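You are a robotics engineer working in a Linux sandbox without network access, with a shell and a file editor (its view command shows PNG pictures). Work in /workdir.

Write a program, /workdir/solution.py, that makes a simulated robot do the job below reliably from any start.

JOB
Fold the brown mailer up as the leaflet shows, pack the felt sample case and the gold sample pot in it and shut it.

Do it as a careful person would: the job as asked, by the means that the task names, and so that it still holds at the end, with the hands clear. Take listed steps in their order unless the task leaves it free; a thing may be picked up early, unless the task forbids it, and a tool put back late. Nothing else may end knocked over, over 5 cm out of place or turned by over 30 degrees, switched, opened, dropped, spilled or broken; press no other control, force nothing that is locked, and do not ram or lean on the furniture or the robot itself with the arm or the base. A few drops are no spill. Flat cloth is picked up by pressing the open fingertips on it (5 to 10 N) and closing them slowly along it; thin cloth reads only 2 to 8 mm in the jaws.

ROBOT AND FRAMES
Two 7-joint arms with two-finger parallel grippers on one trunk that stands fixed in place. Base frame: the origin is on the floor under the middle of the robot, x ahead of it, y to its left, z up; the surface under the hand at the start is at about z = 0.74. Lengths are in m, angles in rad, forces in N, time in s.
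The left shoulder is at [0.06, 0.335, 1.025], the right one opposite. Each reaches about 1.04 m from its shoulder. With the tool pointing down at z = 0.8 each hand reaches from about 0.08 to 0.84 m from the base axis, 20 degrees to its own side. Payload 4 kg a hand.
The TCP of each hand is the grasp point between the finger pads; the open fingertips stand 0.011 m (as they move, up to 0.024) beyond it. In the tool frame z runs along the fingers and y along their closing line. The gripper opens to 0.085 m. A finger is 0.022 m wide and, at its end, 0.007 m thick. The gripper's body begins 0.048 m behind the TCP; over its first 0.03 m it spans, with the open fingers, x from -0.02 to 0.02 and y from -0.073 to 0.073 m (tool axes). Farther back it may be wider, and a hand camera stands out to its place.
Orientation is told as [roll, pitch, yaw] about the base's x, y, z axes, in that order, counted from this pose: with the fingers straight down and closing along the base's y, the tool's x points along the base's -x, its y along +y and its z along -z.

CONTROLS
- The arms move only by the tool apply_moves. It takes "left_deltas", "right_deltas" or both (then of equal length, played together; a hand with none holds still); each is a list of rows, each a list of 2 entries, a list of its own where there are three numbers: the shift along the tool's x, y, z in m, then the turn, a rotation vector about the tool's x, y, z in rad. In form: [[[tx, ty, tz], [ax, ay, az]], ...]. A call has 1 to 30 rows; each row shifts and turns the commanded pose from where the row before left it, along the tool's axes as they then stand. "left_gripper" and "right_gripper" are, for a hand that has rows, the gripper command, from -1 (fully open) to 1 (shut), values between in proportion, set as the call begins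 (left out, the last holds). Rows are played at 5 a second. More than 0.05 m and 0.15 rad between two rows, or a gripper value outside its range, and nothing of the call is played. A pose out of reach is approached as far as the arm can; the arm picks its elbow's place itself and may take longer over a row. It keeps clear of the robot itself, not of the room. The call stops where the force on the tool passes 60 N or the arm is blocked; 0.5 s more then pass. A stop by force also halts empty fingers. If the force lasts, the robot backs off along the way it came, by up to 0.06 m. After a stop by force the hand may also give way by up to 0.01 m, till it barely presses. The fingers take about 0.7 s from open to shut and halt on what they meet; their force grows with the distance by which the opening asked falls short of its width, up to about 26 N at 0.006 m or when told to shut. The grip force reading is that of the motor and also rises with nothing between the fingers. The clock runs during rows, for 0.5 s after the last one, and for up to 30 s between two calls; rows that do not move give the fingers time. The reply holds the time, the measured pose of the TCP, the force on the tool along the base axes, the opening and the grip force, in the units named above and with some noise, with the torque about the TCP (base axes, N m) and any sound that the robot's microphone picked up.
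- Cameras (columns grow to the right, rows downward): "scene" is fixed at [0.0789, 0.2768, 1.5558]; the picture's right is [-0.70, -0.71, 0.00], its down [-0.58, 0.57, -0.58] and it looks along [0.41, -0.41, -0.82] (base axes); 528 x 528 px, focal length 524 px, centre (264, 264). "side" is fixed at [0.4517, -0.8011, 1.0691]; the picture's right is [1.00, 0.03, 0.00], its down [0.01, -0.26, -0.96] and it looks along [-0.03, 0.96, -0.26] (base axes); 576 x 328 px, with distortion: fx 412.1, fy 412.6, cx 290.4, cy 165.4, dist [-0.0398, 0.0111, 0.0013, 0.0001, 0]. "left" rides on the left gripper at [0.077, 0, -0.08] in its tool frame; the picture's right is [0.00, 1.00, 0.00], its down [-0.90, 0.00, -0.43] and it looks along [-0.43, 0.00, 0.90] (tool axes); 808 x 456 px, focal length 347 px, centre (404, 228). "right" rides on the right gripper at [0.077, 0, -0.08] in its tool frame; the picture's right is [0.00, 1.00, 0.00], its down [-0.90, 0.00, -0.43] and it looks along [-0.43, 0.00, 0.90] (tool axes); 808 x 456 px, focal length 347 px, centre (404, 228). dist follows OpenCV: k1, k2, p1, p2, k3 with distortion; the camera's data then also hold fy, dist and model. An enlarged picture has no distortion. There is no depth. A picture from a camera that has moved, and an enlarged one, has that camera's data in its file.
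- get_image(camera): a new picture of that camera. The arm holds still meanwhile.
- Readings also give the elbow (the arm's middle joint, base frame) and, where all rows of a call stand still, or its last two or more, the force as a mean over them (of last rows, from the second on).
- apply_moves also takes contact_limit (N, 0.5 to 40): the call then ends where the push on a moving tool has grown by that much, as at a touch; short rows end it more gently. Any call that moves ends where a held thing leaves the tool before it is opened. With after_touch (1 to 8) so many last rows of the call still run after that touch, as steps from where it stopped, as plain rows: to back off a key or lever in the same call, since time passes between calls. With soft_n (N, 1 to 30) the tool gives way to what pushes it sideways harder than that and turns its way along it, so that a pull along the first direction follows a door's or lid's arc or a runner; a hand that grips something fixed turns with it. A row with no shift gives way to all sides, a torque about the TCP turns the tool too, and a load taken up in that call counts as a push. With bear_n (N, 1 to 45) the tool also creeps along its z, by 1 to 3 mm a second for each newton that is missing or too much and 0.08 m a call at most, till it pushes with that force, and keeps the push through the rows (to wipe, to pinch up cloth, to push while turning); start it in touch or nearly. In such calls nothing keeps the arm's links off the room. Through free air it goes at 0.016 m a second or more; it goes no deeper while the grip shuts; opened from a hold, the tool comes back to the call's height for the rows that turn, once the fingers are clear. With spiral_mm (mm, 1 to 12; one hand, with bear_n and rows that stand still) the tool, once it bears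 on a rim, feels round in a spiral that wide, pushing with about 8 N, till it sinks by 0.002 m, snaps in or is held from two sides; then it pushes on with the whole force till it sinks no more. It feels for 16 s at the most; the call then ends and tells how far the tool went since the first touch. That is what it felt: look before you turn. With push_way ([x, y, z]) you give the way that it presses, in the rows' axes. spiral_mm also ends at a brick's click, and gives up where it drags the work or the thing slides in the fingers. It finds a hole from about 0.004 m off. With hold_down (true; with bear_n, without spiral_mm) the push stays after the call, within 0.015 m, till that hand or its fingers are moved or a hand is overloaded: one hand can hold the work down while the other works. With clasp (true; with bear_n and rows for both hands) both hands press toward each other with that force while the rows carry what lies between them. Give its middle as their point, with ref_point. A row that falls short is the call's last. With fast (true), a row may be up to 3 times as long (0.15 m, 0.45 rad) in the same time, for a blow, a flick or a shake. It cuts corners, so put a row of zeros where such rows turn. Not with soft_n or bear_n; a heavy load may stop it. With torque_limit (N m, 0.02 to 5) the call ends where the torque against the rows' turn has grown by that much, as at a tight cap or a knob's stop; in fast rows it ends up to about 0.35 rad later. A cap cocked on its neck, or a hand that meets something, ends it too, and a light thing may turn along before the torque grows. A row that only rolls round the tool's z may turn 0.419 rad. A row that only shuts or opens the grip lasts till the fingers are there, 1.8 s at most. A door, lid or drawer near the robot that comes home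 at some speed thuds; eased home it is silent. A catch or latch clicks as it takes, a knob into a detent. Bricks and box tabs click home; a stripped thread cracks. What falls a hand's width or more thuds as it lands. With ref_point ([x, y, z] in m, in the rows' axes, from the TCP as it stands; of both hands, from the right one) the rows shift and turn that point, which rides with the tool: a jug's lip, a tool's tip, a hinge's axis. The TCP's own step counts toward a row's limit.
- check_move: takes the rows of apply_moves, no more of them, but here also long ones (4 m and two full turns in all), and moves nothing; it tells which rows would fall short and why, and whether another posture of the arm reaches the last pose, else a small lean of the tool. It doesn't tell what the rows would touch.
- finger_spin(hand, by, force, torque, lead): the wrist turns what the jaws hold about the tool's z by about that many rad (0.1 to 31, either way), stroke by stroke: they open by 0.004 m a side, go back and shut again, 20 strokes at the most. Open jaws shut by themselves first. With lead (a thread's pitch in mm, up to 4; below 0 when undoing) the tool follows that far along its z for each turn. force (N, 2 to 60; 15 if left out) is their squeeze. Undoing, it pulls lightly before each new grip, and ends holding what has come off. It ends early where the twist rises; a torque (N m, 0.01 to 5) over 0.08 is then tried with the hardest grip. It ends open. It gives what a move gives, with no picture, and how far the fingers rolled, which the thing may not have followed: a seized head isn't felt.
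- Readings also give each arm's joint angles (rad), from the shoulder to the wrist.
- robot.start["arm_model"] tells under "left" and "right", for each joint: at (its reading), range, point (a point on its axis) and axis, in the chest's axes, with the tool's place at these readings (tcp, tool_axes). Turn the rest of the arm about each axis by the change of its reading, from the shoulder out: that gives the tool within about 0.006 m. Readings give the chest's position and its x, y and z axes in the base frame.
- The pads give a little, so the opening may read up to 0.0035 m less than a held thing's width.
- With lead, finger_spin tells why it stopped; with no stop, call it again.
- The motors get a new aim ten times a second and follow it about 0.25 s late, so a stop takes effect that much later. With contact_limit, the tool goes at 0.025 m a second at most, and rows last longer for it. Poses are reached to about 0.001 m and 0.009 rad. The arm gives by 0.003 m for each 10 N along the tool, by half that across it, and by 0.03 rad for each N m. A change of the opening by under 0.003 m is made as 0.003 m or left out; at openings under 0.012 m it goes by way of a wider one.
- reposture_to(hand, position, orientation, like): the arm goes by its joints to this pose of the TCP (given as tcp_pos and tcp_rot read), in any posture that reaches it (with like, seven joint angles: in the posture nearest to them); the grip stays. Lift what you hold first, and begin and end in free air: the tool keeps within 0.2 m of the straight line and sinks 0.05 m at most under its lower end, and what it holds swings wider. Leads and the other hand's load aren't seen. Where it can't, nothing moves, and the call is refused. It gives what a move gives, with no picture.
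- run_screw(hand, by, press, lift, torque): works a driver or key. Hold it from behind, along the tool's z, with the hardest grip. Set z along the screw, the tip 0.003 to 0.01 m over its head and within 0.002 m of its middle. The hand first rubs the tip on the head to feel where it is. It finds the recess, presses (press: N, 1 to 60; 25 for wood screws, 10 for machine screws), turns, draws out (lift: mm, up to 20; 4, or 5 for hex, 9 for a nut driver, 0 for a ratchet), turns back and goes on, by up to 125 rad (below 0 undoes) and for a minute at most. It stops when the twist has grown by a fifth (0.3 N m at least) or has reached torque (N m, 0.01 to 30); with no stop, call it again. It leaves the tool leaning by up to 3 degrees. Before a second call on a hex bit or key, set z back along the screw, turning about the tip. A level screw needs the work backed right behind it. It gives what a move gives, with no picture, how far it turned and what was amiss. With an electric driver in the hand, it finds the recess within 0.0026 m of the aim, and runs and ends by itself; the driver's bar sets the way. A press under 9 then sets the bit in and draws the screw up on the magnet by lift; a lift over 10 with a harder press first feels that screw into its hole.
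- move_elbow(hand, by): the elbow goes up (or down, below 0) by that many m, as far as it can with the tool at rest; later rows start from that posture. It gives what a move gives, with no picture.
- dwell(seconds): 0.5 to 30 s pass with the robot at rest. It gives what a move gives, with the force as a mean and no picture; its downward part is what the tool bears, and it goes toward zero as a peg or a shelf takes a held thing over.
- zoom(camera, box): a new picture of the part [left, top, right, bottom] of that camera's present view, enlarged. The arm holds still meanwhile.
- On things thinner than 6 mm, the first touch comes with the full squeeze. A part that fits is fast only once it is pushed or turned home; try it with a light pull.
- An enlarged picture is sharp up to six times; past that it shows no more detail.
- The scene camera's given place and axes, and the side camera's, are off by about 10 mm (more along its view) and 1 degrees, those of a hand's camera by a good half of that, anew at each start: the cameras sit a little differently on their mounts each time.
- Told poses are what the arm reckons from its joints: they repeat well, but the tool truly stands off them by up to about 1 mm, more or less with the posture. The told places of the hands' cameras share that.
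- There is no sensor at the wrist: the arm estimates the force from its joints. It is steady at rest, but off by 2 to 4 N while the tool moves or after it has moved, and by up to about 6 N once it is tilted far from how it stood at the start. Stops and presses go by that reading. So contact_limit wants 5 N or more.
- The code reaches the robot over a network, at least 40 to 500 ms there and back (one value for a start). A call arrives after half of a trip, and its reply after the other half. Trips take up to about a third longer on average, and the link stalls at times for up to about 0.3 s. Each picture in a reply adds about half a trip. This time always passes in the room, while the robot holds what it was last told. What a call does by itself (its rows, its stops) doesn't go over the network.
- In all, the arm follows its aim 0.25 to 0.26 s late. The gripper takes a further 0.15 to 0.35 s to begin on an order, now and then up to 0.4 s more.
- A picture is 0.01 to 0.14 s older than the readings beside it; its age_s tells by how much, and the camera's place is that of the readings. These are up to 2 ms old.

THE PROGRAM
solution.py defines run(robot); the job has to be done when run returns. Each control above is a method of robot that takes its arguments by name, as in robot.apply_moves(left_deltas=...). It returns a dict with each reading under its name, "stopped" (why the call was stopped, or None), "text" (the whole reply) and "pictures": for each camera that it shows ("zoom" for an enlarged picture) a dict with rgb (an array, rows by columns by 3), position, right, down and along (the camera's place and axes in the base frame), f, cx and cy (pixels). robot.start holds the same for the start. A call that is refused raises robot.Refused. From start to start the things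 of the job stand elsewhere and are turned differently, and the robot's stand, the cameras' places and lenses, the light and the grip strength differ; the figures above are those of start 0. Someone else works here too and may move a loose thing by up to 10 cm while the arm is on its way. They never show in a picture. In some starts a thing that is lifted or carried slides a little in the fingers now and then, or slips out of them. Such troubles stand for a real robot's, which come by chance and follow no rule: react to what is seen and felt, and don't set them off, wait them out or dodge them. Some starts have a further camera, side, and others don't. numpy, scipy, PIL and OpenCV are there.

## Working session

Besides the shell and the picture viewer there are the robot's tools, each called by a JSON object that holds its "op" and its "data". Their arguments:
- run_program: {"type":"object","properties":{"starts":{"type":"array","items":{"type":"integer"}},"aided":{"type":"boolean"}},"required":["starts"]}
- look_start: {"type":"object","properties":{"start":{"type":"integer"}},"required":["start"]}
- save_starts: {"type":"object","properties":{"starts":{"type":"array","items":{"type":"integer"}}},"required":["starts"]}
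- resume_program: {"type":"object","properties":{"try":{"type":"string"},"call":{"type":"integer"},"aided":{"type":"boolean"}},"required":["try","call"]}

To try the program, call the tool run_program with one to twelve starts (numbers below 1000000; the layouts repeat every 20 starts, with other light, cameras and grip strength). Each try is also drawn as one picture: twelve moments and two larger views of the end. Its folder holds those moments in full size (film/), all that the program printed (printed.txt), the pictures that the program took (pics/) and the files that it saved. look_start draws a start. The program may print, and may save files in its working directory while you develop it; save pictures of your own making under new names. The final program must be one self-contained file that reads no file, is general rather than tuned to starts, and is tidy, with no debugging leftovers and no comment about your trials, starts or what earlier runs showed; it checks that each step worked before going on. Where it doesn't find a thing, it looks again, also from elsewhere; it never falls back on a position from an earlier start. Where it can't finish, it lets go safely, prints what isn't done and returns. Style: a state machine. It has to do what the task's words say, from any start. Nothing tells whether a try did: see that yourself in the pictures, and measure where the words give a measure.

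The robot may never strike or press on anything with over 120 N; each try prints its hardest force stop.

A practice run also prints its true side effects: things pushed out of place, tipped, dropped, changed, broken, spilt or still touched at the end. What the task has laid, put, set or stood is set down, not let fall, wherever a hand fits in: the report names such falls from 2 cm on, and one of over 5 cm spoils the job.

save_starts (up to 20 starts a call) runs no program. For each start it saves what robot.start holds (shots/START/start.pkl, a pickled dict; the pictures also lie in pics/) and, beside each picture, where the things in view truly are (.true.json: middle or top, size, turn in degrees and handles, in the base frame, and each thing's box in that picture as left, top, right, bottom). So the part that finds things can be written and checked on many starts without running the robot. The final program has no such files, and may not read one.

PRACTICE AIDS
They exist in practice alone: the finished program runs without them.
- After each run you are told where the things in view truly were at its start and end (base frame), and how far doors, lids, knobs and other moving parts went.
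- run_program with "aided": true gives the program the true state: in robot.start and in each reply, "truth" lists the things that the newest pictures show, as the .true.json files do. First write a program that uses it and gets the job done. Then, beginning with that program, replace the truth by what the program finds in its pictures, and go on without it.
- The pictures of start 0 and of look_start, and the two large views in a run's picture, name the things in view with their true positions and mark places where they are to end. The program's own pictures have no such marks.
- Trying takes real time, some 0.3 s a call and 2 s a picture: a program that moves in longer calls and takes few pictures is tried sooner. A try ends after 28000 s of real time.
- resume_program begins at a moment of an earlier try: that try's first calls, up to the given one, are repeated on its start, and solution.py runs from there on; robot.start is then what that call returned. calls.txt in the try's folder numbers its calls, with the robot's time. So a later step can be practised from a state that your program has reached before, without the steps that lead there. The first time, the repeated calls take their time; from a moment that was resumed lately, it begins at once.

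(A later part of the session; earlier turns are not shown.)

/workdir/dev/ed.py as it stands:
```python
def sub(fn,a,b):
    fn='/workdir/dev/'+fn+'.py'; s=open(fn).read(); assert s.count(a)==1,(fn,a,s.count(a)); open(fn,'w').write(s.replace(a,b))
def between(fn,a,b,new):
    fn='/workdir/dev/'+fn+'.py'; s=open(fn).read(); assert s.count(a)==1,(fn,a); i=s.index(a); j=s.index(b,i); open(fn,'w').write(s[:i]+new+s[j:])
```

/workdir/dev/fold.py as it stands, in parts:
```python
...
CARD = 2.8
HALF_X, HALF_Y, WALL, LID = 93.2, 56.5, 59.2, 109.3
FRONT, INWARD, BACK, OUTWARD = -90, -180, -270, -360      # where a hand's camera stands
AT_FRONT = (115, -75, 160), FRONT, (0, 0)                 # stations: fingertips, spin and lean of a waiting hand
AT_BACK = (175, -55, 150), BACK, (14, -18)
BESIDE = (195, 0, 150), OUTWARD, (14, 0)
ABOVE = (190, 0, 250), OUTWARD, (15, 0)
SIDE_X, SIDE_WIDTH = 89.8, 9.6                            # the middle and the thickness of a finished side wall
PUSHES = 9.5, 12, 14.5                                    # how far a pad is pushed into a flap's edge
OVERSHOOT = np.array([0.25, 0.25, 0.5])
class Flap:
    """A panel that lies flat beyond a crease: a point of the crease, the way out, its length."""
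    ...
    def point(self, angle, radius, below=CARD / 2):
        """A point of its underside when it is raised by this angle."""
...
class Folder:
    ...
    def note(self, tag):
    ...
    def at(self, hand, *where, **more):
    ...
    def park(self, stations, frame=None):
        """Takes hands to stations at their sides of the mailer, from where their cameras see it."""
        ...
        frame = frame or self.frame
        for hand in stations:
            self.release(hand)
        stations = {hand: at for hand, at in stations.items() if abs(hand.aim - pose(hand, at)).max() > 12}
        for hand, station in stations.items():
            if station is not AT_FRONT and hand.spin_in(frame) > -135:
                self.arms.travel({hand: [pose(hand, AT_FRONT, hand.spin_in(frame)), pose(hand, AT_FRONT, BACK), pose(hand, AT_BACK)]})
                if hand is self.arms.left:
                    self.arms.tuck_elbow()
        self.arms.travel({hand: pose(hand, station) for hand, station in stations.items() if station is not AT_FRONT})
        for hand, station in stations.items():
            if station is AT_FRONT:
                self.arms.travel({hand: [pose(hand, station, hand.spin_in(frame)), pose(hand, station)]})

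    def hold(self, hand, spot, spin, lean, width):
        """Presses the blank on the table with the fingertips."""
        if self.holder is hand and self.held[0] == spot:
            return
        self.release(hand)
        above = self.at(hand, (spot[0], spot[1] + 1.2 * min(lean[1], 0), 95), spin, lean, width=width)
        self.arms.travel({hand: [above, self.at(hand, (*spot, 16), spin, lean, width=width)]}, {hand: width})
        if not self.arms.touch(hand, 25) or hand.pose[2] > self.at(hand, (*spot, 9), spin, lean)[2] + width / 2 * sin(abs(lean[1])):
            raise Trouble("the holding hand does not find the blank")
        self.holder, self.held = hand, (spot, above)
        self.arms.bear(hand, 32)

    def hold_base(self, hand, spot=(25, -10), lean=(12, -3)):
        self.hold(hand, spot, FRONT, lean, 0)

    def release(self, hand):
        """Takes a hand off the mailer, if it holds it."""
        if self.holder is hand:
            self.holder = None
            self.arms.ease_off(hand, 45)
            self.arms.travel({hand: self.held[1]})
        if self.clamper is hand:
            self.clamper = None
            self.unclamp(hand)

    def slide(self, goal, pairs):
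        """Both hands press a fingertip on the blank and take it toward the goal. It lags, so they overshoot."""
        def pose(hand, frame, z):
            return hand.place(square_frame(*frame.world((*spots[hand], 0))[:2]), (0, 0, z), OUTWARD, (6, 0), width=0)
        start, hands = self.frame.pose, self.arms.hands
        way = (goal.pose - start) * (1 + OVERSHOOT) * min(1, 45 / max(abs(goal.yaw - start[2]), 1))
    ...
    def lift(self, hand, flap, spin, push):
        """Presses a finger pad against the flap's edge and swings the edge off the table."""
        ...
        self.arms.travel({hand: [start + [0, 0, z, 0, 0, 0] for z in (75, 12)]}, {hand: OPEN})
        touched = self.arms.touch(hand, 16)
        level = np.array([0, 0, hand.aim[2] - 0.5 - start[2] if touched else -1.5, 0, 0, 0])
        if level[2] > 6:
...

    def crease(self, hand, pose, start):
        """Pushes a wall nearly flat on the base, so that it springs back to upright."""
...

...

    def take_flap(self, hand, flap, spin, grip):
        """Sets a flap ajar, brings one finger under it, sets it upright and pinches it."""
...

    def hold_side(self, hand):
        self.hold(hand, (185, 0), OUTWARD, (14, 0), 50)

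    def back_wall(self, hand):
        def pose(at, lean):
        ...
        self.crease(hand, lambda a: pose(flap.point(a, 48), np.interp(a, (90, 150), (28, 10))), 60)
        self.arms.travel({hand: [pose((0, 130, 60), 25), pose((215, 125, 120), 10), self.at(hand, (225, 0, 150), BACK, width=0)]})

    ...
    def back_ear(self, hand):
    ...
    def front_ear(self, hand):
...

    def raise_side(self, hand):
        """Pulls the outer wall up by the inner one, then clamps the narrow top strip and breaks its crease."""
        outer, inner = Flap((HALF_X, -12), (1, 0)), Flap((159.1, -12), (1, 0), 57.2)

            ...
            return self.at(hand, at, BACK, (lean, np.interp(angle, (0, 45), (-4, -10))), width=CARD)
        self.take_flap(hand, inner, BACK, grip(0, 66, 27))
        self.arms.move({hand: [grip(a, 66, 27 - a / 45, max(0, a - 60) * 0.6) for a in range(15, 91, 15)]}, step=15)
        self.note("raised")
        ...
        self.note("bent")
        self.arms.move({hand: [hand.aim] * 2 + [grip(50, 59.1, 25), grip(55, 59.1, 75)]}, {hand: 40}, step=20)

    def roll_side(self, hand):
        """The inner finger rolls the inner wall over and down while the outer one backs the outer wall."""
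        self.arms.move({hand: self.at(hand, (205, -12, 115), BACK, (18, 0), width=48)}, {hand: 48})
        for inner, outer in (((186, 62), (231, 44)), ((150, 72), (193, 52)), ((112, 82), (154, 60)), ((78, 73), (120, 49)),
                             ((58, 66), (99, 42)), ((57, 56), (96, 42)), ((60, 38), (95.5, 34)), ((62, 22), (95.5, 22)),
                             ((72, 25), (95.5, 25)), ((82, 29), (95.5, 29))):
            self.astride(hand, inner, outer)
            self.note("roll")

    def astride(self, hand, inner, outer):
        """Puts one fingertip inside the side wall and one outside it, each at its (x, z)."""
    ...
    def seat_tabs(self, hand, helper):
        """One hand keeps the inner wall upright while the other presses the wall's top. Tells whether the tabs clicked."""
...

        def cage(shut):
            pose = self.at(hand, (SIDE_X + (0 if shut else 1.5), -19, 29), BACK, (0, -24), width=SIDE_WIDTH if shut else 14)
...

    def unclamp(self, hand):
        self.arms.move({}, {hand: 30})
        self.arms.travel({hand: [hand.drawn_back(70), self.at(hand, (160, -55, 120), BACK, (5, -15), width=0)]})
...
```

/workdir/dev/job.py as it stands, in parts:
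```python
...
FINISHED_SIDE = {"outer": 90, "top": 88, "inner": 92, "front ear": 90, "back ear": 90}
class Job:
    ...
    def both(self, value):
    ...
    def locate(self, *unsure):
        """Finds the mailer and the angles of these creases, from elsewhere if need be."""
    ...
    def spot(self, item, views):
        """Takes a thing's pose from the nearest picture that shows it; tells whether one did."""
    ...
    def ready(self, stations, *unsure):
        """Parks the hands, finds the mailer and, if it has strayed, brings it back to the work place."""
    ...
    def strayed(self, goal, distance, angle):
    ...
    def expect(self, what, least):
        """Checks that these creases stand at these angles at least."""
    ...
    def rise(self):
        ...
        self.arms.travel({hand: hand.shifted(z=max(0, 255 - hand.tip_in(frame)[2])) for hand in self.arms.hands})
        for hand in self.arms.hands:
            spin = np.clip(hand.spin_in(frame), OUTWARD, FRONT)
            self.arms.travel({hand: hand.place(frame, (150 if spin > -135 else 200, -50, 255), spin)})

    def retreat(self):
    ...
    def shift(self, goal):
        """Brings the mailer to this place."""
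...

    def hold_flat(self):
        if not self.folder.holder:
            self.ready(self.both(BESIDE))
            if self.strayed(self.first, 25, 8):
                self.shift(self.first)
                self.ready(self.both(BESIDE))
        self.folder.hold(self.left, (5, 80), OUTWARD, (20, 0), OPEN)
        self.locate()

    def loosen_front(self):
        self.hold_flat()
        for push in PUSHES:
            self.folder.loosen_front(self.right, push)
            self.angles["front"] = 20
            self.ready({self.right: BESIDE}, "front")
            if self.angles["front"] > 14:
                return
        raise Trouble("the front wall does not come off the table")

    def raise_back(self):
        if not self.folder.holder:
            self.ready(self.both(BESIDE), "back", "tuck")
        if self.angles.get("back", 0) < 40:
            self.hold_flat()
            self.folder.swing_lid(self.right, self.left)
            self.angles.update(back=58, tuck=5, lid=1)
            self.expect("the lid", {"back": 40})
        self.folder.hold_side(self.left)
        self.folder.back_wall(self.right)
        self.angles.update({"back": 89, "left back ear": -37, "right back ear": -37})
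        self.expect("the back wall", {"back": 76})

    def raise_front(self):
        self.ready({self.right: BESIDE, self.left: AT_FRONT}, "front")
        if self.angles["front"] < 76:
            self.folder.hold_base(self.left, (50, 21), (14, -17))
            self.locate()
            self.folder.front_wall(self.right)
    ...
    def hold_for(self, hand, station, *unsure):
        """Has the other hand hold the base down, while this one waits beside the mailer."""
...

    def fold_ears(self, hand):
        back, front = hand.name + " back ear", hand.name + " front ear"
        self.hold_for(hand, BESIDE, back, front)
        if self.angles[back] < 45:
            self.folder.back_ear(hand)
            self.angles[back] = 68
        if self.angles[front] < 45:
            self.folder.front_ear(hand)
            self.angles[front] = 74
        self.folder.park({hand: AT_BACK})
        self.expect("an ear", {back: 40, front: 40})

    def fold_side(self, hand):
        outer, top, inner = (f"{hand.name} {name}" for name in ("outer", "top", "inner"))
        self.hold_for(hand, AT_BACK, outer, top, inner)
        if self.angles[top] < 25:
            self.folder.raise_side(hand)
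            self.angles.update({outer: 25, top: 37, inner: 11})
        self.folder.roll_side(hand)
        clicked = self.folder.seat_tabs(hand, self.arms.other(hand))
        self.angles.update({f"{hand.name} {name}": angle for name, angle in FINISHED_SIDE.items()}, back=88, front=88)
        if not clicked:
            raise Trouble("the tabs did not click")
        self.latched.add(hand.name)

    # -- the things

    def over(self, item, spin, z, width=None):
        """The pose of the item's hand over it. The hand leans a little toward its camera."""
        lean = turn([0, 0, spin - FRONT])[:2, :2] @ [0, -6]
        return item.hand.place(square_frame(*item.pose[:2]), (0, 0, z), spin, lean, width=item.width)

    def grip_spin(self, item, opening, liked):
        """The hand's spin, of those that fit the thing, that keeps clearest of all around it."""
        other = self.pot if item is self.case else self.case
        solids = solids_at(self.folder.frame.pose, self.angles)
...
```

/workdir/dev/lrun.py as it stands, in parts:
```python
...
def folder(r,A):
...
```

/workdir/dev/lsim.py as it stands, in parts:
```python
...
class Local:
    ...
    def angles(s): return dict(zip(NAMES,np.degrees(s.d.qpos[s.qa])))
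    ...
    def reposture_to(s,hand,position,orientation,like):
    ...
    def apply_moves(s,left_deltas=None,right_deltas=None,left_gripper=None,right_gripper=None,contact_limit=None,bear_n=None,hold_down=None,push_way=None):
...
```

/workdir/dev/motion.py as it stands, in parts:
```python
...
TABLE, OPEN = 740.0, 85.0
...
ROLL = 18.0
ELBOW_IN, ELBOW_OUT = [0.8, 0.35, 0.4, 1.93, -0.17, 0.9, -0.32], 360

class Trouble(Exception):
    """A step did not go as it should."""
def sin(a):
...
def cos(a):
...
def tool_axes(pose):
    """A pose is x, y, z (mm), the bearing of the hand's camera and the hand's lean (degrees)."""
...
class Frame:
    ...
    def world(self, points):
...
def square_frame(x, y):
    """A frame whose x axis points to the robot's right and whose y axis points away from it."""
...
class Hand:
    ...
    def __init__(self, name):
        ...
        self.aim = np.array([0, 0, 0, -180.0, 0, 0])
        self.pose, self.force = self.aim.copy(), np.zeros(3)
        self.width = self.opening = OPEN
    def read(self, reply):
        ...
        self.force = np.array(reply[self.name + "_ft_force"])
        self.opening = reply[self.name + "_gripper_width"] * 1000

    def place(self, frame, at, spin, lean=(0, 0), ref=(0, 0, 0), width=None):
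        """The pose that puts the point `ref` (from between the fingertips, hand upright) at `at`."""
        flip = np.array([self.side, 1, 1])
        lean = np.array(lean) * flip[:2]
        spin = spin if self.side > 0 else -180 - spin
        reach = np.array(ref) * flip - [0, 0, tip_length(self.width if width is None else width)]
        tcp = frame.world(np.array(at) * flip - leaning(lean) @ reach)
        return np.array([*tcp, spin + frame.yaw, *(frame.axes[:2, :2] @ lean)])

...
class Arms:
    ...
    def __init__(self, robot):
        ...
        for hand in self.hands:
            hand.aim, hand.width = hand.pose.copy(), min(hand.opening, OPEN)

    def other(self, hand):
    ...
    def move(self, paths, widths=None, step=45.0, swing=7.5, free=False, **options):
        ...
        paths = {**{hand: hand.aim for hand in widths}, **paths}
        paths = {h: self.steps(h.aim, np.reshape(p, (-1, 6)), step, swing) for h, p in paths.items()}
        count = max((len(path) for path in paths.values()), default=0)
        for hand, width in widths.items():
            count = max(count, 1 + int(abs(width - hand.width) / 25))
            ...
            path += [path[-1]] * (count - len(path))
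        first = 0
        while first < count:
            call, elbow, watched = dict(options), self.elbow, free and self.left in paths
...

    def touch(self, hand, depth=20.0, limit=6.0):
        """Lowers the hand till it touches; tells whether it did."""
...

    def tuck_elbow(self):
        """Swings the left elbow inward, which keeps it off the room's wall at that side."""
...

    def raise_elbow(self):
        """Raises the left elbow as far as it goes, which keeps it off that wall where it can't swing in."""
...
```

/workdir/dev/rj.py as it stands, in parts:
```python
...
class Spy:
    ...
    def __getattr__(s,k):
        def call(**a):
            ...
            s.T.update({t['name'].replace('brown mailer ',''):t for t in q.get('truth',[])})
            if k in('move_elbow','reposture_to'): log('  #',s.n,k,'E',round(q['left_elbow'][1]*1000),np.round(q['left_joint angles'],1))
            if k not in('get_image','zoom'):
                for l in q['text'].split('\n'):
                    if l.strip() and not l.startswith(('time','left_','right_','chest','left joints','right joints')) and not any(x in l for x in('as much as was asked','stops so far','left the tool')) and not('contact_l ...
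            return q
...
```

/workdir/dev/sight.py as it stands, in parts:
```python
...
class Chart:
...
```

```bash
cd /workdir; cp dev/{motion,fold,sight,job}.py dev/old/; python - <<'E'
import sys; sys.path.insert(0,'dev')
from ed import *
# ---- motion
sub('motion',"ELBOW_IN, ELBOW_OUT = [0.8, 0.35, 0.4, 1.93, -0.17, 0.9, -0.32], 360","""ELBOW_IN = [0.8, 0.3, 0.4, 2.0, -0.2, 0.8]               # the left arm's joints with its elbow away from the room's wall
ELBOW_OUT, ELBOW_STOP = 360, 408                          # the y from which that elbow is raised, and at which it stops
LAST_JOINT = 2.44                                         # with the hand's camera toward the robot""")
sub('motion',"""        self.opening = reply[self.name + "_gripper_width"] * 1000
""","""        self.opening = reply[self.name + "_gripper_width"] * 1000
        self.joints = np.array(reply[self.name + "_joint angles"])

    def last_joint(self):
        \"\"\"About where the last joint stands at the commanded spin, in the wrist's usual posture.\"\"\"
        return LAST_JOINT + self.side * np.radians(self.aim[3] + 180)

    def flipped(self):
        return abs(self.joints[4]) > 1.6
""")
sub('motion',"""            hand.aim, hand.width = hand.pose.copy(), min(hand.opening, OPEN)
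""","""            hand.aim, hand.width = hand.pose, min(hand.opening, OPEN)
            hand.aim[3] += 360 * hand.side * round((hand.joints[6] - hand.last_joint()) / (2 * np.pi))
""")
sub('motion',"self.pose, self.force = self.aim.copy(), np.zeros(3)","self.pose, self.force, self.joints = self.aim.copy(), np.zeros(3), np.zeros(7)")
between('motion',"        first = 0\n","    def touch(",'''        elbow, watched = self.elbow, free and self.left in paths
        done = min(count, int(np.clip((ELBOW_OUT + 35 - elbow) / 12, 3, 30)) if watched else 30)
        stop, text = self.play({hand: path[:done] for hand, path in paths.items()}, widths, options)
        short = [hand for hand in paths if f"{hand.name} hand out of reach" in text]
        for hand in self.hands if stop else short:
            miss, hand.aim = abs(hand.pose - hand.aim), hand.pose.copy()
            if not stop and miss.max() > 4:
                raise Trouble(f"the {hand.name} hand does not reach")
        if stop and "left the tool" in stop:
            done = int(re.search(r"stopped in row (\\d+)", text).group(1)) - 1
        elif stop and "contact_limit" in options and "passed its limit" not in stop and "blocked" not in stop:
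            return False
        elif stop:
            raise Trouble(stop)
        if watched and self.elbow > max(ELBOW_OUT, elbow + 2):
            self.raise_elbow()
            if self.elbow > max(ELBOW_STOP, elbow + 2):
                raise Trouble("the left elbow gets too far out")
        return done == count or self.move({h: path[done:] for h, path in paths.items()}, None, step + 0.01, swing + 0.01, free, **options)

    def play(self, paths, widths, options):
        """One call. Gives why it was stopped, if it was, and its reply."""
        call = dict(options)
        for hand, path in paths.items():
            call[hand.name + "_deltas"] = [
                [(tool_axes(a).T @ (b - a)[:3] / 1000).tolist(), Rotation.from_matrix(tool_axes(a).T @ tool_axes(b)).as_rotvec().tolist()]
                for a, b in zip([hand.aim] + path, path)]
        for hand, width in widths.items():
            call[hand.name + "_gripper"] = float(np.clip(1 - 2 * width / OPEN, -1, 1))
        reply = self.robot.apply_moves(**call)
        for hand, path in paths.items():
            hand.aim, hand.width = path[-1], widths.get(hand, hand.width)
        self.take(reply)
        return reply["stopped"], reply["text"]

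''')
sub('motion',"""        paths = {h: self.steps(h.aim, np.reshape(p, (-1, 6)), step, swing) for h, p in paths.items()}
        count = max((len(path) for path in paths.values()), default=0)
""","""        if not paths:
            return True
        paths = {h: self.steps(h.aim, np.reshape(p, (-1, 6)), step, swing) for h, p in paths.items()}
        count = max(len(path) for path in paths.values())
""")
between('motion',"    def tuck_elbow(","    def raise_elbow",'''    def reposture(self, hand):
        """Turns a flipped wrist back and, where the spin allows it, swings the left elbow inward."""
        tuck = hand is self.left and hand.last_joint() < 1.2
        like = [*(ELBOW_IN if tuck else [*hand.joints[:4], 0, 0.5]), np.clip(hand.last_joint(), -2.8, 2.8)]
        self.take(self.robot.reposture_to(hand=hand.name, position=self.reply[hand.name + "_tcp_pos"],
                                          orientation=self.reply[hand.name + "_tcp_rot"], like=[float(q) for q in like]))
        hand.aim = hand.pose.copy()

''')
# ---- fold
sub('fold',"ABOVE = (190, 0, 250), OUTWARD, (15, 0)\n","ABOVE = (190, 0, 250), OUTWARD, (15, 0)\nUNFLIP_AT, UNFLIP_LEAN = (215, -60, 150), (8, -22)        # where a wrist is nearly straight and has room to swing\n")
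between('fold',"        for hand in stations:\n            self.release(hand)","    def hold_base(",'''        for hand in stations:
            self.release(hand)
            self.unflip(hand)
        stations = {hand: at for hand, at in stations.items() if abs(hand.aim - pose(hand, at)).max() > 12}
        for hand, station in stations.items():
            spin = hand.spin_in(frame)
            if (station is AT_FRONT) != (spin > -135):
                self.arms.travel({hand: pose(hand, AT_FRONT, spin)})
                if self.unflip(hand):
                    self.arms.travel({hand: pose(hand, AT_FRONT, spin)})
            if station is not AT_FRONT and spin > -135:
                self.arms.travel({hand: [pose(hand, AT_FRONT, BACK), pose(hand, AT_BACK)]})
                if hand is self.arms.left:
                    self.arms.reposture(hand)
        self.arms.travel({hand: pose(hand, station) for hand, station in stations.items()})
        for hand, station in stations.items():
            if self.unflip(hand):
                self.arms.travel({hand: pose(hand, station)})

    def unflip(self, hand):
        """A wrist that has been straight may come back flipped, and can't roll then. Turns it back; tells if it had to."""
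        if not hand.flipped():
            return False
        frame = square_frame(max(self.frame.origin[0], 450), self.frame.origin[1])
        pose = hand.place(frame, UNFLIP_AT, hand.spin_in(frame), UNFLIP_LEAN, width=0)
        self.arms.travel({hand: [pose + [0, 0, max(0, hand.aim[2] - pose[2]), 0, 0, 0], pose]})
        self.arms.reposture(hand)
        return True

    def hold(self, hand, spot, spin, lean, width, force=32):
        """Presses the blank on the table with the fingertips. If it has slid under them, they are set anew."""
        place = self.frame.world((hand.side * spot[0], spot[1], 0))
        if self.holder is hand and np.linalg.norm(place - self.held[0]) < 4:
            return
        self.release(hand)
        above = self.at(hand, (spot[0], spot[1] + 1.2 * min(lean[1], 0), 95), spin, lean, width=width)
        self.arms.travel({hand: [above, self.at(hand, (*spot, 16), spin, lean, width=width)]}, {hand: width})
        if not self.arms.touch(hand, 25) or hand.pose[2] > self.at(hand, (*spot, 9), spin, lean)[2] + width / 2 * sin(abs(lean[1])):
            raise Trouble("the holding hand does not find the blank")
        self.holder, self.held = hand, (place, above)
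        self.arms.bear(hand, force)

''')
sub('fold',"""            return hand.place(square_frame(*frame.world((*spots[hand], 0))[:2]), (0, 0, z), OUTWARD, (6, 0), width=0)
""","""            x, y, _ = frame.world((*spots[hand], 0))
            return hand.place(square_frame(x, y), (0, 0, z), OUTWARD, (6, np.interp(x, (230, 330), (16, 0))), width=0)
""")
between('fold',"        touched = self.arms.touch(hand, 16)\n","        arc = [",'''        if self.arms.touch(hand, 16):
            level = hand.aim[2] - 0.5 - start[2]
        else:
            level = self.feel_level(hand, start, pose(0, 10)) + 0.4
        if level > 6:
            raise Trouble("the fingers meet something above the table")
        level = np.array([0, 0, level, 0, 0, 0])
''')
sub('fold',"    def crease(self",'''    def feel_level(self, hand, off_table, on_card):
        """Where a flap overhangs the table's edge, the table's level is felt on the card instead."""
        up = np.array([0, 0, 1, 0, 0, 0])
        self.arms.travel({hand: [off_table + 45 * up, on_card + 45 * up, on_card + 12 * up]})
        if not self.arms.touch(hand, 16):
            raise Trouble("the fingers do not find the card")
        level = hand.aim[2] - on_card[2] - CARD
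        self.arms.travel({hand: [on_card + 45 * up, off_table + 45 * up, off_table + 10 * up]})
        return level

    def crease(self''')
between('fold',"    def take_flap(","    def hold_side(",'''    def take_flap(self, hand, flap, spin, grip, push):
        """Sets a flap ajar, brings one finger under it, sets it upright and pinches it. Tells whether it holds it."""
        def pose(out, z):
            return self.at(hand, (*(flap.crease + out * flap.outward), z), spin, 12 * flap.outward, (*(30 * flap.outward), 0), width=60)
        self.lift(hand, flap, spin, push)
        self.arms.move({hand: [pose(flap.length + 9, 45), pose(flap.length + 4, 6)]}, {hand: 60})
        self.arms.move({hand: [pose(flap.length - 13, 14), pose(flap.length - 24, 20)]}, step=8)
        self.arms.move({hand: [grip] * 2}, {hand: 0}, step=5)
        self.note("pinched")
        if hand.pinches() and np.linalg.norm(hand.force) < 17:
            return True
        self.arms.move({hand: [hand.aim] * 2 + [hand.shifted(z=70)]}, {hand: 40})
        return False

    def swing_lid(self, hand, holder, push):
        """Swings the lid and the back wall over by the tuck flap, far enough to get behind them. Tells whether it did."""
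        def grip(back, tip, pull=0):
            root = Flap((20, HALF_Y), (0, 1)).point(back, WALL + LID + pull, 0)
            return self.at(hand, root + [0, 22 * cos(back + tip), 22 * sin(back + tip)], OUTWARD,
                           (0, 90 - back - tip), width=CARD)
        self.arms.travel({hand: self.at(hand, (120, 210, 120), OUTWARD)})
        taken = self.take_flap(hand, Flap((20, HALF_Y + WALL + LID), (0, 1), 52.5), OUTWARD, grip(0, 78), push)
        if taken:
            self.hold_side(holder)
            self.arms.move({hand: [grip(b, 78 - 0.8 * b, min(b / 15, 3)) for b in range(10, 131, 10)]}, step=25)
            self.note("swung")
            self.arms.move({hand: [grip(b, 0.6 * (85 - b), 0) for b in (115, 100, 80, 64)]}, step=25)
            self.arms.move({}, {hand: 40})
        self.arms.travel({hand: [hand.drawn_back(60), self.at(hand, (200, 130, 230), OUTWARD, (10, 0))]})
        return taken

''')
between('fold',"    def back_wall(","        self.arms.travel({hand: [pose((0, 130",'''    def back_wall(self, hand, top):
        """Gets behind the leaning lid, whose top edge is at this y and z, slides down it and creases the back wall."""
        def pose(at, lean):
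            return self.at(hand, at, BACK, (0, lean), (0, -11, 0), width=0)
        flap = Flap((-10, HALF_Y), (0, 1))
        self.arms.move({hand: [pose((60, top[0] + 20, 260), 8), pose((0, top[0] + 22, top[1] + 10), 10),
                               pose((-10, top[0] + 18, top[1] - 35), 12)]}, {hand: 0})
        self.note("behind")
        self.arms.move({hand: [pose(flap.point(70, 140), 20), pose(flap.point(72, 90), 26)]}, step=20)
        self.crease(hand, lambda a: pose(flap.point(a, 48), np.interp(a, (90, 150), (28, 10))), 75)
''')
sub('fold','''    def raise_side(self, hand):
        """Pulls the outer wall up by the inner one, then clamps the narrow top strip and breaks its crease."""
''','''    def raise_side(self, hand, push):
        """Pulls the outer wall up by the inner one, clamps the narrow top strip and breaks its crease. Tells whether it did."""
''')
sub('fold',"        self.take_flap(hand, inner, BACK, grip(0, 66, 27))\n","        if not self.take_flap(hand, inner, BACK, grip(0, 66, 27), push):\n            return False\n")
sub('fold',"""        self.arms.move({hand: [hand.aim] * 2 + [grip(50, 59.1, 25), grip(55, 59.1, 75)]}, {hand: 40}, step=20)
""","""        self.arms.move({hand: [hand.aim] * 3}, {hand: 24})
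        self.note("opened")
        self.arms.move({hand: [self.at(hand, (x, -12, z), BACK, (0, -10)) for x, z in ((134, 47), (121, 62), (103, 78))]}, step=12)
        self.note("pushed")
        self.arms.move({hand: [hand.shifted(z=60)]}, step=20)
        self.note("left")
        return True
""")
sub('fold',"""        self.arms.move({hand: self.at(hand, (205, -12, 115), BACK, (18, 0), width=48)}, {hand: 48})
""","""        self.arms.move({hand: self.at(hand, (210, -12, 130), BACK, (18, 0), width=48)}, {hand: 48})
        self.note("outside")
""")
sub('fold','''            self.astride(hand, inner, outer)
            self.note("roll")
''','''            self.astride(hand, inner, outer)
            if inner[0] in (186, 78, 60): self.note("roll")
''')
between('fold',"        def cage(shut):","        self.holder = None\n        self.arms.ease_off(helper, 45)",'''        def cage(shut, z=29):
            pose = self.at(hand, (SIDE_X + (0 if shut else 1.5), -19, z), BACK, (0, -24), width=SIDE_WIDTH if shut else 14)
            self.arms.move({hand: [pose] * 3}, {hand: 0 if shut else 14})
        self.arms.clicks = 0
        for _ in range(3):
            cage(True)
            self.note("shut")
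            if not SIDE_WIDTH + 3 < hand.opening < 26:
                break
            cage(True, 35)
            self.arms.move({}, {hand: 28})
        if hand.opening > SIDE_WIDTH + 3:
            self.unclamp(hand, 30 + hand.opening / 2)
            return False
        cage(False)
''')
sub('fold',"""    def unclamp(self, hand):
        self.arms.move({}, {hand: 30})""","""    def unclamp(self, hand, width=30):
        self.arms.move({}, {hand: width})""")
sub('fold',"""        if hand.opening > SIDE_WIDTH + 3:
            self.unclamp(hand, 30 + hand.opening / 2)
            return False
""","""        if hand.opening > SIDE_WIDTH + 3:
            self.unclamp(hand, 30 + hand.opening / 2)
            return False
""")
# ---- job
sub('job',"self.arms.tuck_elbow()","self.arms.reposture(self.left)")
sub('job',"""        for hand in self.arms.hands:
            spin = np.clip(hand.spin_in(frame), OUTWARD, FRONT)
""","""        for hand in self.arms.hands:
            self.folder.unflip(hand)
            spin = np.clip(hand.spin_in(frame), OUTWARD, FRONT)
""")
between('job',"    def hold_flat(","    def raise_front(",'''    def hold_flat(self):
        if not self.folder.holder:
            self.ready(self.both(BESIDE))
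            if self.strayed(self.first, 25, 8):
                self.shift(self.first)
                self.ready(self.both(BESIDE))
        self.folder.hold(self.left, (5, 80), OUTWARD, (20, 0), OPEN, 42)
        self.locate()

    def loosen_front(self):
        for push in PUSHES[:2]:
            self.hold_flat()
            self.folder.loosen_front(self.right, push)
            self.angles["front"] = 20
            self.ready({self.right: BESIDE}, "front")
            if self.angles["front"] > 14:
                return
        self.first = square_frame(max(self.first.origin[0] - 22, 300), self.first.origin[1])
        raise Trouble("the front wall does not come off the table")

    def raise_back(self):
        if not self.folder.holder:
            self.ready(self.both(BESIDE), "back", "tuck")
        for push in PUSHES:
            if self.angles.get("back", 0) < 35:
                self.hold_flat()
                if self.folder.swing_lid(self.right, self.left, push):
                    self.angles.update(back=56, tuck=12, lid=1)
                self.locate("back", "tuck")
        if self.angles["back"] < 35:
            raise Trouble("the lid does not come off the table")
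        self.folder.hold_side(self.left)
        self.folder.back_wall(self.right, max(slabs(self.angles)[list(PANELS).index("tuck")][:, 1:], key=sum))
        self.angles.update({"back": 89, "tuck": 5, "left back ear": -37, "right back ear": -37})
        self.expect("the back wall", {"back": 76})

''')
between('job',"    def fold_ears(","    # -- the things",'''    def fold_ears(self, hand):
        back, front = hand.name + " back ear", hand.name + " front ear"
        if self.angles.get(hand.name + " top", 0) > 25:
            return
        self.hold_for(hand, BESIDE, back, front)
        if self.angles[back] < 35:
            self.folder.back_ear(hand)
            self.angles[back] = 68
            self.folder.unflip(hand)
        if self.angles[front] < 35:
            self.folder.front_ear(hand)
            self.angles[front] = 74
        self.folder.park({hand: AT_BACK})
        self.expect("an ear", {back: 35, front: 35})

    def fold_side(self, hand):
        outer, top, inner = (f"{hand.name} {name}" for name in ("outer", "top", "inner"))
        self.hold_for(hand, AT_BACK, outer, top, inner)
        for push in PUSHES:
            if self.angles[top] < 25 and self.folder.raise_side(hand, push):
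                self.angles.update({outer: 40, top: 37, inner: 11})
            elif self.angles[top] < 25:
                self.hold_for(hand, AT_BACK, inner)
        if self.angles[top] < 25:
            raise Trouble("the side wall does not come off the table")
        self.folder.roll_side(hand)
        rolled = hand.opening < 28
        clicked = self.folder.seat_tabs(hand, self.arms.other(hand))
        if rolled:
            self.angles.update({f"{hand.name} {name}": angle for name, angle in FINISHED_SIDE.items()}, back=88, front=88)
        if not clicked:
            raise Trouble("the tabs did not click")
        self.latched.add(hand.name)

''')
sub('rj',"if k in('move_elbow','reposture_to'): log('  #',s.n,k,'E',round(q['left_elbow'][1]*1000),np.round(q['left_joint angles'],1))","if k in('move_elbow','reposture_to'): log('  #',s.n,k[:6],a['hand'][0],'E',round(q['left_elbow'][1]*1000),np.round(q[a['hand']+'_joint angles'],1))")
sub('rj',"('as much as was asked','stops so far','left the tool')) and","('as much as was asked','stops so far','left the tool','hardest press')) and k!='move_elbow' and")
E
grep -n "tuck_elbow\|raise_elbow\|joint" dev/lj.py dev/lsim.py | head -20; cat dev/lj.py | head -60
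```

```text
dev/lj.py:12:for k,t in(('case',T['felt sample case']),('pot',T['gold sample pot'])): r.d.joint(k).qpos[:]=[*t['centre'][:2],.7486,cos(t['yaw']/2),0,0,sin(t['yaw']/2)]
dev/lj.py:36:    if os.environ.get('K'): print('     L',L.tip_in(J.folder.frame).round(),round(L.spin_in(J.folder.frame)),'E',round(J.arms.elbow),np.round(J.arms.reply['left_joint angles'],1),{k:round(v) for k,v in r.kin.items()}); r.kin={}
dev/lsim.py:34:        return (f'<body name="{n}"><joint name="{n}" pos="{v([*pv,0])}" axis="{ax[0]} {ax[1]} 0" stiffness="{k}" damping="{k*0.03}" frictionloss="{k*0.03}" armature="4e-5" range="-178 178" solreffriction="0.004 1" solimpfriction="0.99 0.999 0.001"/>'
dev/lsim.py:36:    box=f'<body name="base" pos="0.45 0 0.7414"><joint type="free" name="base" armature="0"/><geom class="card" type="mesh" mesh="{slab(rect(-93.2,93.2,-56.5,56.5))}"/>'+''.join(body(c) for c in P if P[c][0]=='base')+'</body>'
dev/lsim.py:44:        s=f'<body name="{h}" pos="0.4 {0.3-0.6*i} 1.1" gravcomp="1"><freejoint name="{h}"/><inertial pos="0 0 0" mass="3" diaginertia=".03 .03 .03"/><site name="{h}"/>'
dev/lsim.py:48:            J=lambda nm,y,z: f'<joint name="{h}{nm}{j}" pos="{v([0,k*y,z])}" axis="{k} 0 0" armature="0.002" damping="0.02"/><inertial pos="0 0 0" mass=".02" diaginertia="1e-5 1e-5 1e-5"/>'
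dev/lsim.py:54:            eq+=f'<joint joint1="{h}f{j}" joint2="{h}k{j}" polycoef="0 -1 0 0 0" {sr}/><joint joint1="{h}d{j}" joint2="{h}k{j}" {sr}/>'
dev/lsim.py:55:        eq+=f'<joint joint1="{h}k0" joint2="{h}k1" {sr}/>'
dev/lsim.py:57:        act+=f'<position name="{h}g" joint="{h}k0" kp="55" kv="0.6" forcerange="-2.9 2.9"/>'
dev/lsim.py:58:    items=f'<body name="case" pos="0.5 0.4 0.7485"><freejoint name="case"/><geom name="case" type="box" size=".029 .021 .0085" mass="0.03" conaffinity="7"/></body><body name="pot" pos="0.5 -0.4 0.7485"><freejoint name="pot"/><geom name="pot" type="cylinder" size=".022 .0085" mass="0.03" conaffinity="7"/></body>'
dev/lsim.py:72:        s.qa=np.array([m.joint(n).qposadr[0] for n in NAMES]); s.acc=np.zeros(len(NAMES)); s.ji=np.array([m.joint(n).id for n in NAMES]); s.len=np.array([P[n][4] for n in NAMES])/1000
dev/lsim.py:77:            a=m.joint(h).qposadr[0]; d.qpos[a:a+7]=[*p,*Rot.from_matrix(R).as_quat(scalar_first=True)]
dev/lsim.py:79:        s.bid={h:m.body(h).id for h in s.cmd}; s.dof={h:m.joint(h).dofadr[0] for h in s.cmd}
dev/lsim.py:108:                for n in('out','top','in'): j=m.joint(k+n); m.qpos_spring[j.qposadr[0]]=np.pi/2; m.jnt_stiffness[j.id]=3; m.dof_damping[j.dofadr[0]]=0.03
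dev/lsim.py:126:            r[h+'_elbow']=s.arm[h].fk(s.arm[h].q)[2][3].tolist(); r[h+'_joint angles']=s.arm[h].q.tolist(); r[h+'_ft_force']=(-s.F[h]).round(1).tolist(); r[h+'_gripper_width']=round(wof(s.d.joint(h+'k0').qpos[0])/1000,4)
"""local run of the job: lj.py layout [first state index] [last]"""
import sys,os,pickle,time,json,glob; sys.path.insert(0,'dev')
from lsim import *
for _f in('motion','fold','sight','job'): exec(compile(open(f'dev/{_f}.py').read(),f'dev/{_f}.py','exec'))
OVERSHOOT[:]=.05,.05,.1
def rep(r,tag):
    c,yaw,t=r.boxpose()
    print(f'{tag:10s} t{r.d.time:.0f}',(c[:2]*1000).round().astype(int),round(yaw),' '.join(f'{k}{a:.0f}' for k,a in r.angles().items() if abs(a)>2),'|',' '.join(f"{k.replace('right_','R').replace('left_','L')}={f:.0f}" for k,f in r.log.items() if f>0.2 and '_pad' not in k),*[f'!{k}={v:.0f}' for k,v in r.kin.items()],flush=True); r.log={}; r.kin={}
n=int(sys.argv[1]); a=int(sys.argv[2]) if len(sys.argv)>2 else 0; b=int(sys.argv[3]) if len(sys.argv)>3 else 99
tp=np.load('dev/true_poses.npy')[n]; r=Local((tp[0],tp[1],np.degrees(tp[2])))
T={t['name']:t for f in glob.glob(f'shots/{n}/pics/*.true.json') for t in json.load(open(f))['things']}
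for k,t in(('case',T['felt sample case']),('pot',T['gold sample pot'])): r.d.joint(k).qpos[:]=[*t['centre'][:2],.7486,cos(t['yaw']/2),0,0,sin(t['yaw']/2)]
mujoco.mj_forward(r.m,r.d); r.views=[(40,30)]; r.kw=dict(scale=800,at=(0,20,90))
J=Job(r); names=list(J.states); L,R=J.arms.hands
def dump(i):
    F=J.folder; nm=lambda h:h and h.name
    pickle.dump((r.state(),[vars(h) for h in(L,R)],[vars(J.cameras[h]) for h in(L,R)],J.angles,J.latched,J.chart,J.first,J.second,F.frame,nm(F.holder),F.held,nm(F.clamper),[(t.pose,nm(t.hand)) for t in(J.case,J.pot)]),open(f'/tmp/j{n}_{i}.pk','wb'))
if a:
    F=J.folder; st,hs,cs,J.angles,J.latched,J.chart,J.first,J.second,F.frame,ho,F.held,cl,its=pickle.load(open(f'/tmp/j{n}_{a}.pk','rb')); r.restore(st); J.arms.take(r.start); H={None:None,'left':L,'right':R}
    for h,v,c in zip((L,R),hs,cs): vars(h).update(v); vars(J.cameras[h]).update(c)
    F.holder,F.clamper=H[ho],H[cl]
    for t,(p,h) in zip((J.case,J.pot),its): t.pose,t.hand=p,H[h]
track=J.track; _F=Fit
def Fit(*a):
    f=_F(*a)
    if not f.sound: print('      unsound',f.pose.round(1),f.points,'err %.2f bare %.3f'%(f.error,f.bare),f.doubt.round(1))
    return f
def tr(views,unsure):
    ok=track(views,unsure); c,yaw,_=r.boxpose(); e=J.folder.frame.pose-[c[0]*1000,c[1]*1000,yaw]
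    if not ok or abs(e).max()>1.5 or unsure: print('    see',ok,e.round(1),[round(J.angles.get(k,0)) for k in unsure])
    if not ok: Image.fromarray(np.vstack([v.rgb for v in views[-2:]])).save('m0.png')
    return ok
_tv=J.arms.travel
def tv(*a,**k):
    o=_tv(*a,**k)
    if os.environ.get('K'): print('     L',L.tip_in(J.folder.frame).round(),round(L.spin_in(J.folder.frame)),'E',round(J.arms.elbow),np.round(J.arms.reply['left_joint angles'],1),{k:round(v) for k,v in r.kin.items()}); r.kin={}
    return o
J.arms.travel=tv
J.track=tr; J.folder.note=lambda t:rep(r,'  '+t) if os.environ.get('V') else None
seen=set()
def wrap(i,act):
    def go():
        if i>b: raise SystemExit
        if i not in seen and i>a: dump(i)
        seen.add(i); act(); rep(r,f'{i} '+names[i][-14:]); r.snap(str(i))
    return go
J.states={k:(wrap(i,v[0]),v[1] if v[1] in names[a:] else None) for i,(k,v) in enumerate(J.states.items()) if i>=a}
ret=J.retreat
def retreat(): rep(r,'TROUBLE'); r.snap('trouble'); ret(); os.environ.get('X') and sys.exit()
J.retreat=retreat
try: J.run()
finally:
    if r.frames: r.sheet(cols=5)
```

```bash
cd /workdir; cat /tmp/flt; V=1 timeout 560 python dev/lj.py 14 0 10 2>&1 | bash /tmp/flt | cut -c1-190 | grep -v "    see True" | head -70
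```

```text
sed -E 's/ [lr](fe|be|out|top|in)(8[89]|9[012])//g' | cut -c1-300
0 ind the things t14 [466 -18] -97  | 
  picked   t25 [466 -18] -97  | 
1 make room t33 [466 -18] -97  | 
2 uare the blank t50 [357 -55] -92  | 
  lifted   t64 [358 -55] -91 front62 | 
3 the front wall t67 [358 -55] -91 front27 | 
  lifted   t75 [358 -55] -91 front28 tuck62 | 
  pinched  t80 [357 -55] -91 front28 tuck78 | 
  swung    t94 [356 -56] -92 front28 back127 lid4 tuck-27 | 
  behind   t104 [358 -56] -91 front28 back62 | 
  creased  t111 [358 -56] -91 front28 back161 lid-54 tuck-105 rbe-90 lbe-90 | Rknuckle1:tuck=1 Rknuckle1:lid=1 Rbody:tuck=4 Rblock:tuck=68 Rpalm:tuck=49
4  the back wall t116 [358 -56] -91 front28 back83 lid-34 tuck-54 rbe-45 lbe-45 | Rblock:tuck=2 Rcoup1:tuck=1
5 the work place t133 [458 -55] -90 front28 back83 lid-34 tuck-55 rbe-43 lbe-43 | 
  behind   t150 [458 -55] -90 front28 back83 lid-34 tuck-56 rbe-43 lbe-43 | 
  creased  t158 [459 -55] -90 front162 back83 lid-35 tuck-56 rfe-90 rbe-43 lfe-90 lbe-43 | Rback1:front=3
6 the front wall t163 [460 -55] -90 front88 back83 lid-35 tuck-56 rfe-45 rbe-44 lfe-45 lbe-44 | Rback1:front=1
  ear      t179 [448 -45] -95 front86 back126 lid-52 tuck-56 rfe-45 rbe11 rwing-43 rout-6 rtop5 lfe-45 lbe-44 | Rcoup0:rwing=22 Lblock:lid=8 Rpalm:rwing=1 Rback0:rbe=30 Rblock:rwing=1 Rknuck
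  ear      t188 [445 -53] -102 front88 back84 lid-34 tuck-56 rfe-29 rbe-17 rwing-21 lfe-45 lbe-44 | Lblock:lid=8 Rknuckle1:rwing=2 Rcoup1:rwing=12 Rback0:rbe=17 Rfoll0:rbe=11 Rback1:rfe=8 Rf
      unsound [461.6 -57.1 -90.4] 31 err 1.77 bare 0.084 [0.7 0.6 0.4]
Trouble at 'fold the right ears in': an ear did not stay
TROUBLE    t191 [445 -53] -102 front87 back84 lid-33 tuck-56 rfe-29 rbe-17 rwing-21 lfe-45 lbe-44 | 
      unsound [ 445.2  -52.3 -102.4] 219 err 0.86 bare 0.048 [0.1 0.1 0. ]
      unsound [ 445.2  -52.3 -102.4] 219 err 0.86 bare 0.048 [0.1 0.1 0. ]
    see False [-0.4  0.3  0.1] []
6 the front wall t235 [459 -55] -91 front86 back83 lid-34 tuck-56 rfe-28 rbe-17 rwing-21 lfe-44 lbe-46 | 
  ear      t248 [459 -56] -91 front86 back83 lid-34 tuck-56 rfe-28 rbe130 rwing-32 lfe-44 lbe-46 | Rcoup0:rwing=3 Rpalm:rwing=1 Rblock:rwing=1 Rback0:rbe=1
  ear      t256 [459 -55] -91 front83 back83 lid-34 tuck-56 rfe139 rbe68 rwing-33 lfe-44 lbe-45 | Rknuckle1:rfe=3 Rback1:rfe=1 Rfoll1:rfe=3
7  right ears in t258 [459 -55] -91 front84 back83 lid-34 tuck-56 rfe76 rbe68 rwing-33 lfe-44 lbe-45 | Rfoll1:rfe=1 Rback1:rfe=1
  lifted   t266 [459 -55] -91 front84 back83 lid-34 tuck-56 rfe76 rbe68 rwing-33 rin61 lfe-44 lbe-45 | 
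  pinched  t270 [459 -55] -91 front85 back83 lid-34 tuck-56 rfe76 rbe68 rwing-33 rout3 rtop9 rin78 lfe-44 lbe-45 | 
  raised   t273 [459 -55] -91 front83 back83 lid-35 tuck-56 rwing-33 rtop-4 rin-12 lfe-44 lbe-44 | 
  regrip   t277 [459 -54] -91 front84 back83 lid-34 tuck-56 rwing-33 lfe-44 lbe-44 | Rknuckle1:rin=3
  bent     t280 [459 -55] -91 front84 back83 lid-34 tuck-56 rfe77 rbe70 rwing-33 rout19 rtop78 rin3 lfe-44 lbe-44 | 
  opened   t281 [459 -55] -91 front84 back83 lid-34 tuck-56 rfe77 rbe70 rwing-33 rout21 rtop50 rin23 lfe-44 lbe-44 | Rknuckle0:rin=1
  pushed   t283 [460 -54] -90 front83 back83 lid-34 tuck-56 rfe82 rbe82 rwing-33 rout54 rtop47 rin19 lfe-44 lbe-44 | Rknuckle0:rin=1
  left     t285 [460 -54] -90 front83 back83 lid-34 tuck-56 rfe79 rbe79 rwing-33 rout42 rtop39 rin13 lfe-44 lbe-44 | 
  outside  t286 [460 -53] -89 front83 back83 lid-34 tuck-56 rfe79 rbe79 rwing-33 rout42 rtop39 rin13 lfe-44 lbe-44 | 
  roll     t288 [461 -53] -89 front83 back83 lid-34 tuck-56 rfe79 rbe79 rwing-33 rout42 rtop38 rin12 lfe-44 lbe-43 | 
  roll     t292 [461 -52] -88 front83 back83 lid-34 tuck-56 rfe85 rbe85 rwing-33 rout65 rtop64 rin34 lfe-44 lbe-43 | Rback1:rin=0
  roll     t295 [462 -51] -87 front83 back83 lid-34 tuck-56 rwing-33 rout87 rin48 lfe-44 lbe-43 | 
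  shut     t298 [462 -51] -87 front84 back84 lid-34 tuck-56 rwing-33 lfe-44 lbe-44 | Rknuckle1:front=2 CLICK=1
  press    t307 [462 -54] -87 front85 back83 lid-34 tuck-56 rwing-33 lfe-44 lbe-44 | Lback0:rtop=27
8  right wall in t316 [469 -55] -91 front85 back83 lid-34 tuck-56 rwing-33 lfe-44 lbe-44 | Lback0:rtop=27
  ear      t343 [476 -67] -102 front87 back88 lid-35 tuck-56 rwing-33 lfe-47 lbe14 | Rcoup1:rtop=4 Lcoup1:lwing=17 Lback1:lbe=2 Lpalm:lwing=16 Lbody:lwing=1 Lblock:lwing=1 Lcoup1:lfe=9 Lcoup
  ear      t357 [474 -74] -101 front92 back87 lid-34 tuck-56 rwing-33 lfe77 lbe15 | Lcoup1:front=14 Lcoup1:lfe=1 Lback0:lfe=26 !Lelb=362
Trouble at 'fold the left ears in': an ear did not stay
TROUBLE    t359 [474 -73] -101 front91 back87 lid-34 tuck-56 rwing-33 lfe50 lbe15 | Lback0:lfe=23
  ear      t408 [463 -62] -97 front82 back88 lid-34 tuck-56 rwing-33 lfe121 lbe15 lwing7 | Rcoup1:rtop=5 Lcoup1:lwing=18 Lpalm:lwing=11 Lbody:lwing=1 Lback1:lbe=1 Lblock:lwing=1 Lback1:lfe=1
Trouble at 'fold the left ears in': an ear did not stay
TROUBLE    t416 [462 -60] -96 front82 back87 lid-34 tuck-56 rwing-33 lfe64 lbe16 lwing7 | Lcoup1:lfe=4 Lback1:lfe=2 !Lelb=356
  ear      t440 [460 -62] -96 front84 back87 lid-33 tuck-56 rwing-33 lfe99 lbe135 lwing21 | Rcoup1:rtop=3 Lcoup1:lwing=13 Lblock:lid=13 Lblock:lwing=22 Lback1:lbe=1 Lcoup1:lfe=10 !Rmiss=23 !
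9 e left ears in t445 [460 -61] -96 front82 back84 lid-34 tuck-56 rwing-33 lfe63 lbe71 lwing21 | Lcoup1:lfe=3 !Lelb=477
  lifted   t453 [460 -62] -96 front82 back83 lid-34 tuck-56 rwing-33 lfe63 lbe71 lwing21 lin61 | Lfoll0:lfe=0 Lback0:lfe=0
  pinched  t457 [460 -62] -96 front83 back83 lid-34 tuck-56 rwing-33 lfe63 lbe71 lwing21 lout3 ltop9 lin78 | 
  raised   t460 [460 -62] -96 front81 back81 lid-34 tuck-56 rwing-33 lwing21 ltop-4 lin-11 | 
  regrip   t464 [460 -63] -96 front82 back81 lid-34 tuck-56 rwing-33 lwing21 | Lknuckle0:lin=3
  bent     t467 [461 -63] -96 front82 back81 lid-34 tuck-56 rwing-33 lfe64 lbe72 lwing21 lout19 ltop80 lin2 | 
  opened   t468 [461 -63] -96 front82 back81 lid-34 tuck-56 rwing-33 lfe64 lbe72 lwing21 lout20 ltop50 lin22 | Lknuckle1:lin=1
  pushed   t470 [461 -63] -96 front81 back81 lid-34 tuck-56 rwing-33 lfe82 lbe82 lwing21 lout57 ltop44 lin15 | Lknuckle1:lin=1
  left     t472 [461 -63] -96 front81 back81 lid-34 tuck-56 rwing-33 lfe77 lbe77 lwing21 lout42 ltop39 lin13 | 
  outside  t473 [461 -63] -96 front81 back81 lid-34 tuck-56 rwing-33 lfe76 lbe76 lwing21 lout41 ltop39 lin12 | 
  roll     t475 [460 -63] -95 front81 back81 lid-34 tuck-56 rwing-33 lfe76 lbe76 lwing21 lout40 ltop39 lin12 | 
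  roll     t479 [460 -63] -95 front81 back81 lid-34 tuck-56 rwing-33 lfe86 lbe86 lwing21 lout76 ltop59 lin28 | Lback0:lin=0
  roll     t482 [461 -62] -95 front82 back82 lid-34 tuck-56 rwing-33 lwing21 lout87 lin48 | 
  shut     t485 [461 -61] -95 front83 back83 lid-35 tuck-56 rwing-33 lwing21 | CLICK=1
  press    t494 [463 -60] -92 front83 back83 lid-35 tuck-56 rwing-33 lwing21 |  !Rmiss=197 !Rq7=175
10 e left wall in t503 [455 -61] -96 front84 back83 lid-34 tuck-56 rwing-33 lwing21 |  !Rmiss=199 !Rq7=175
```

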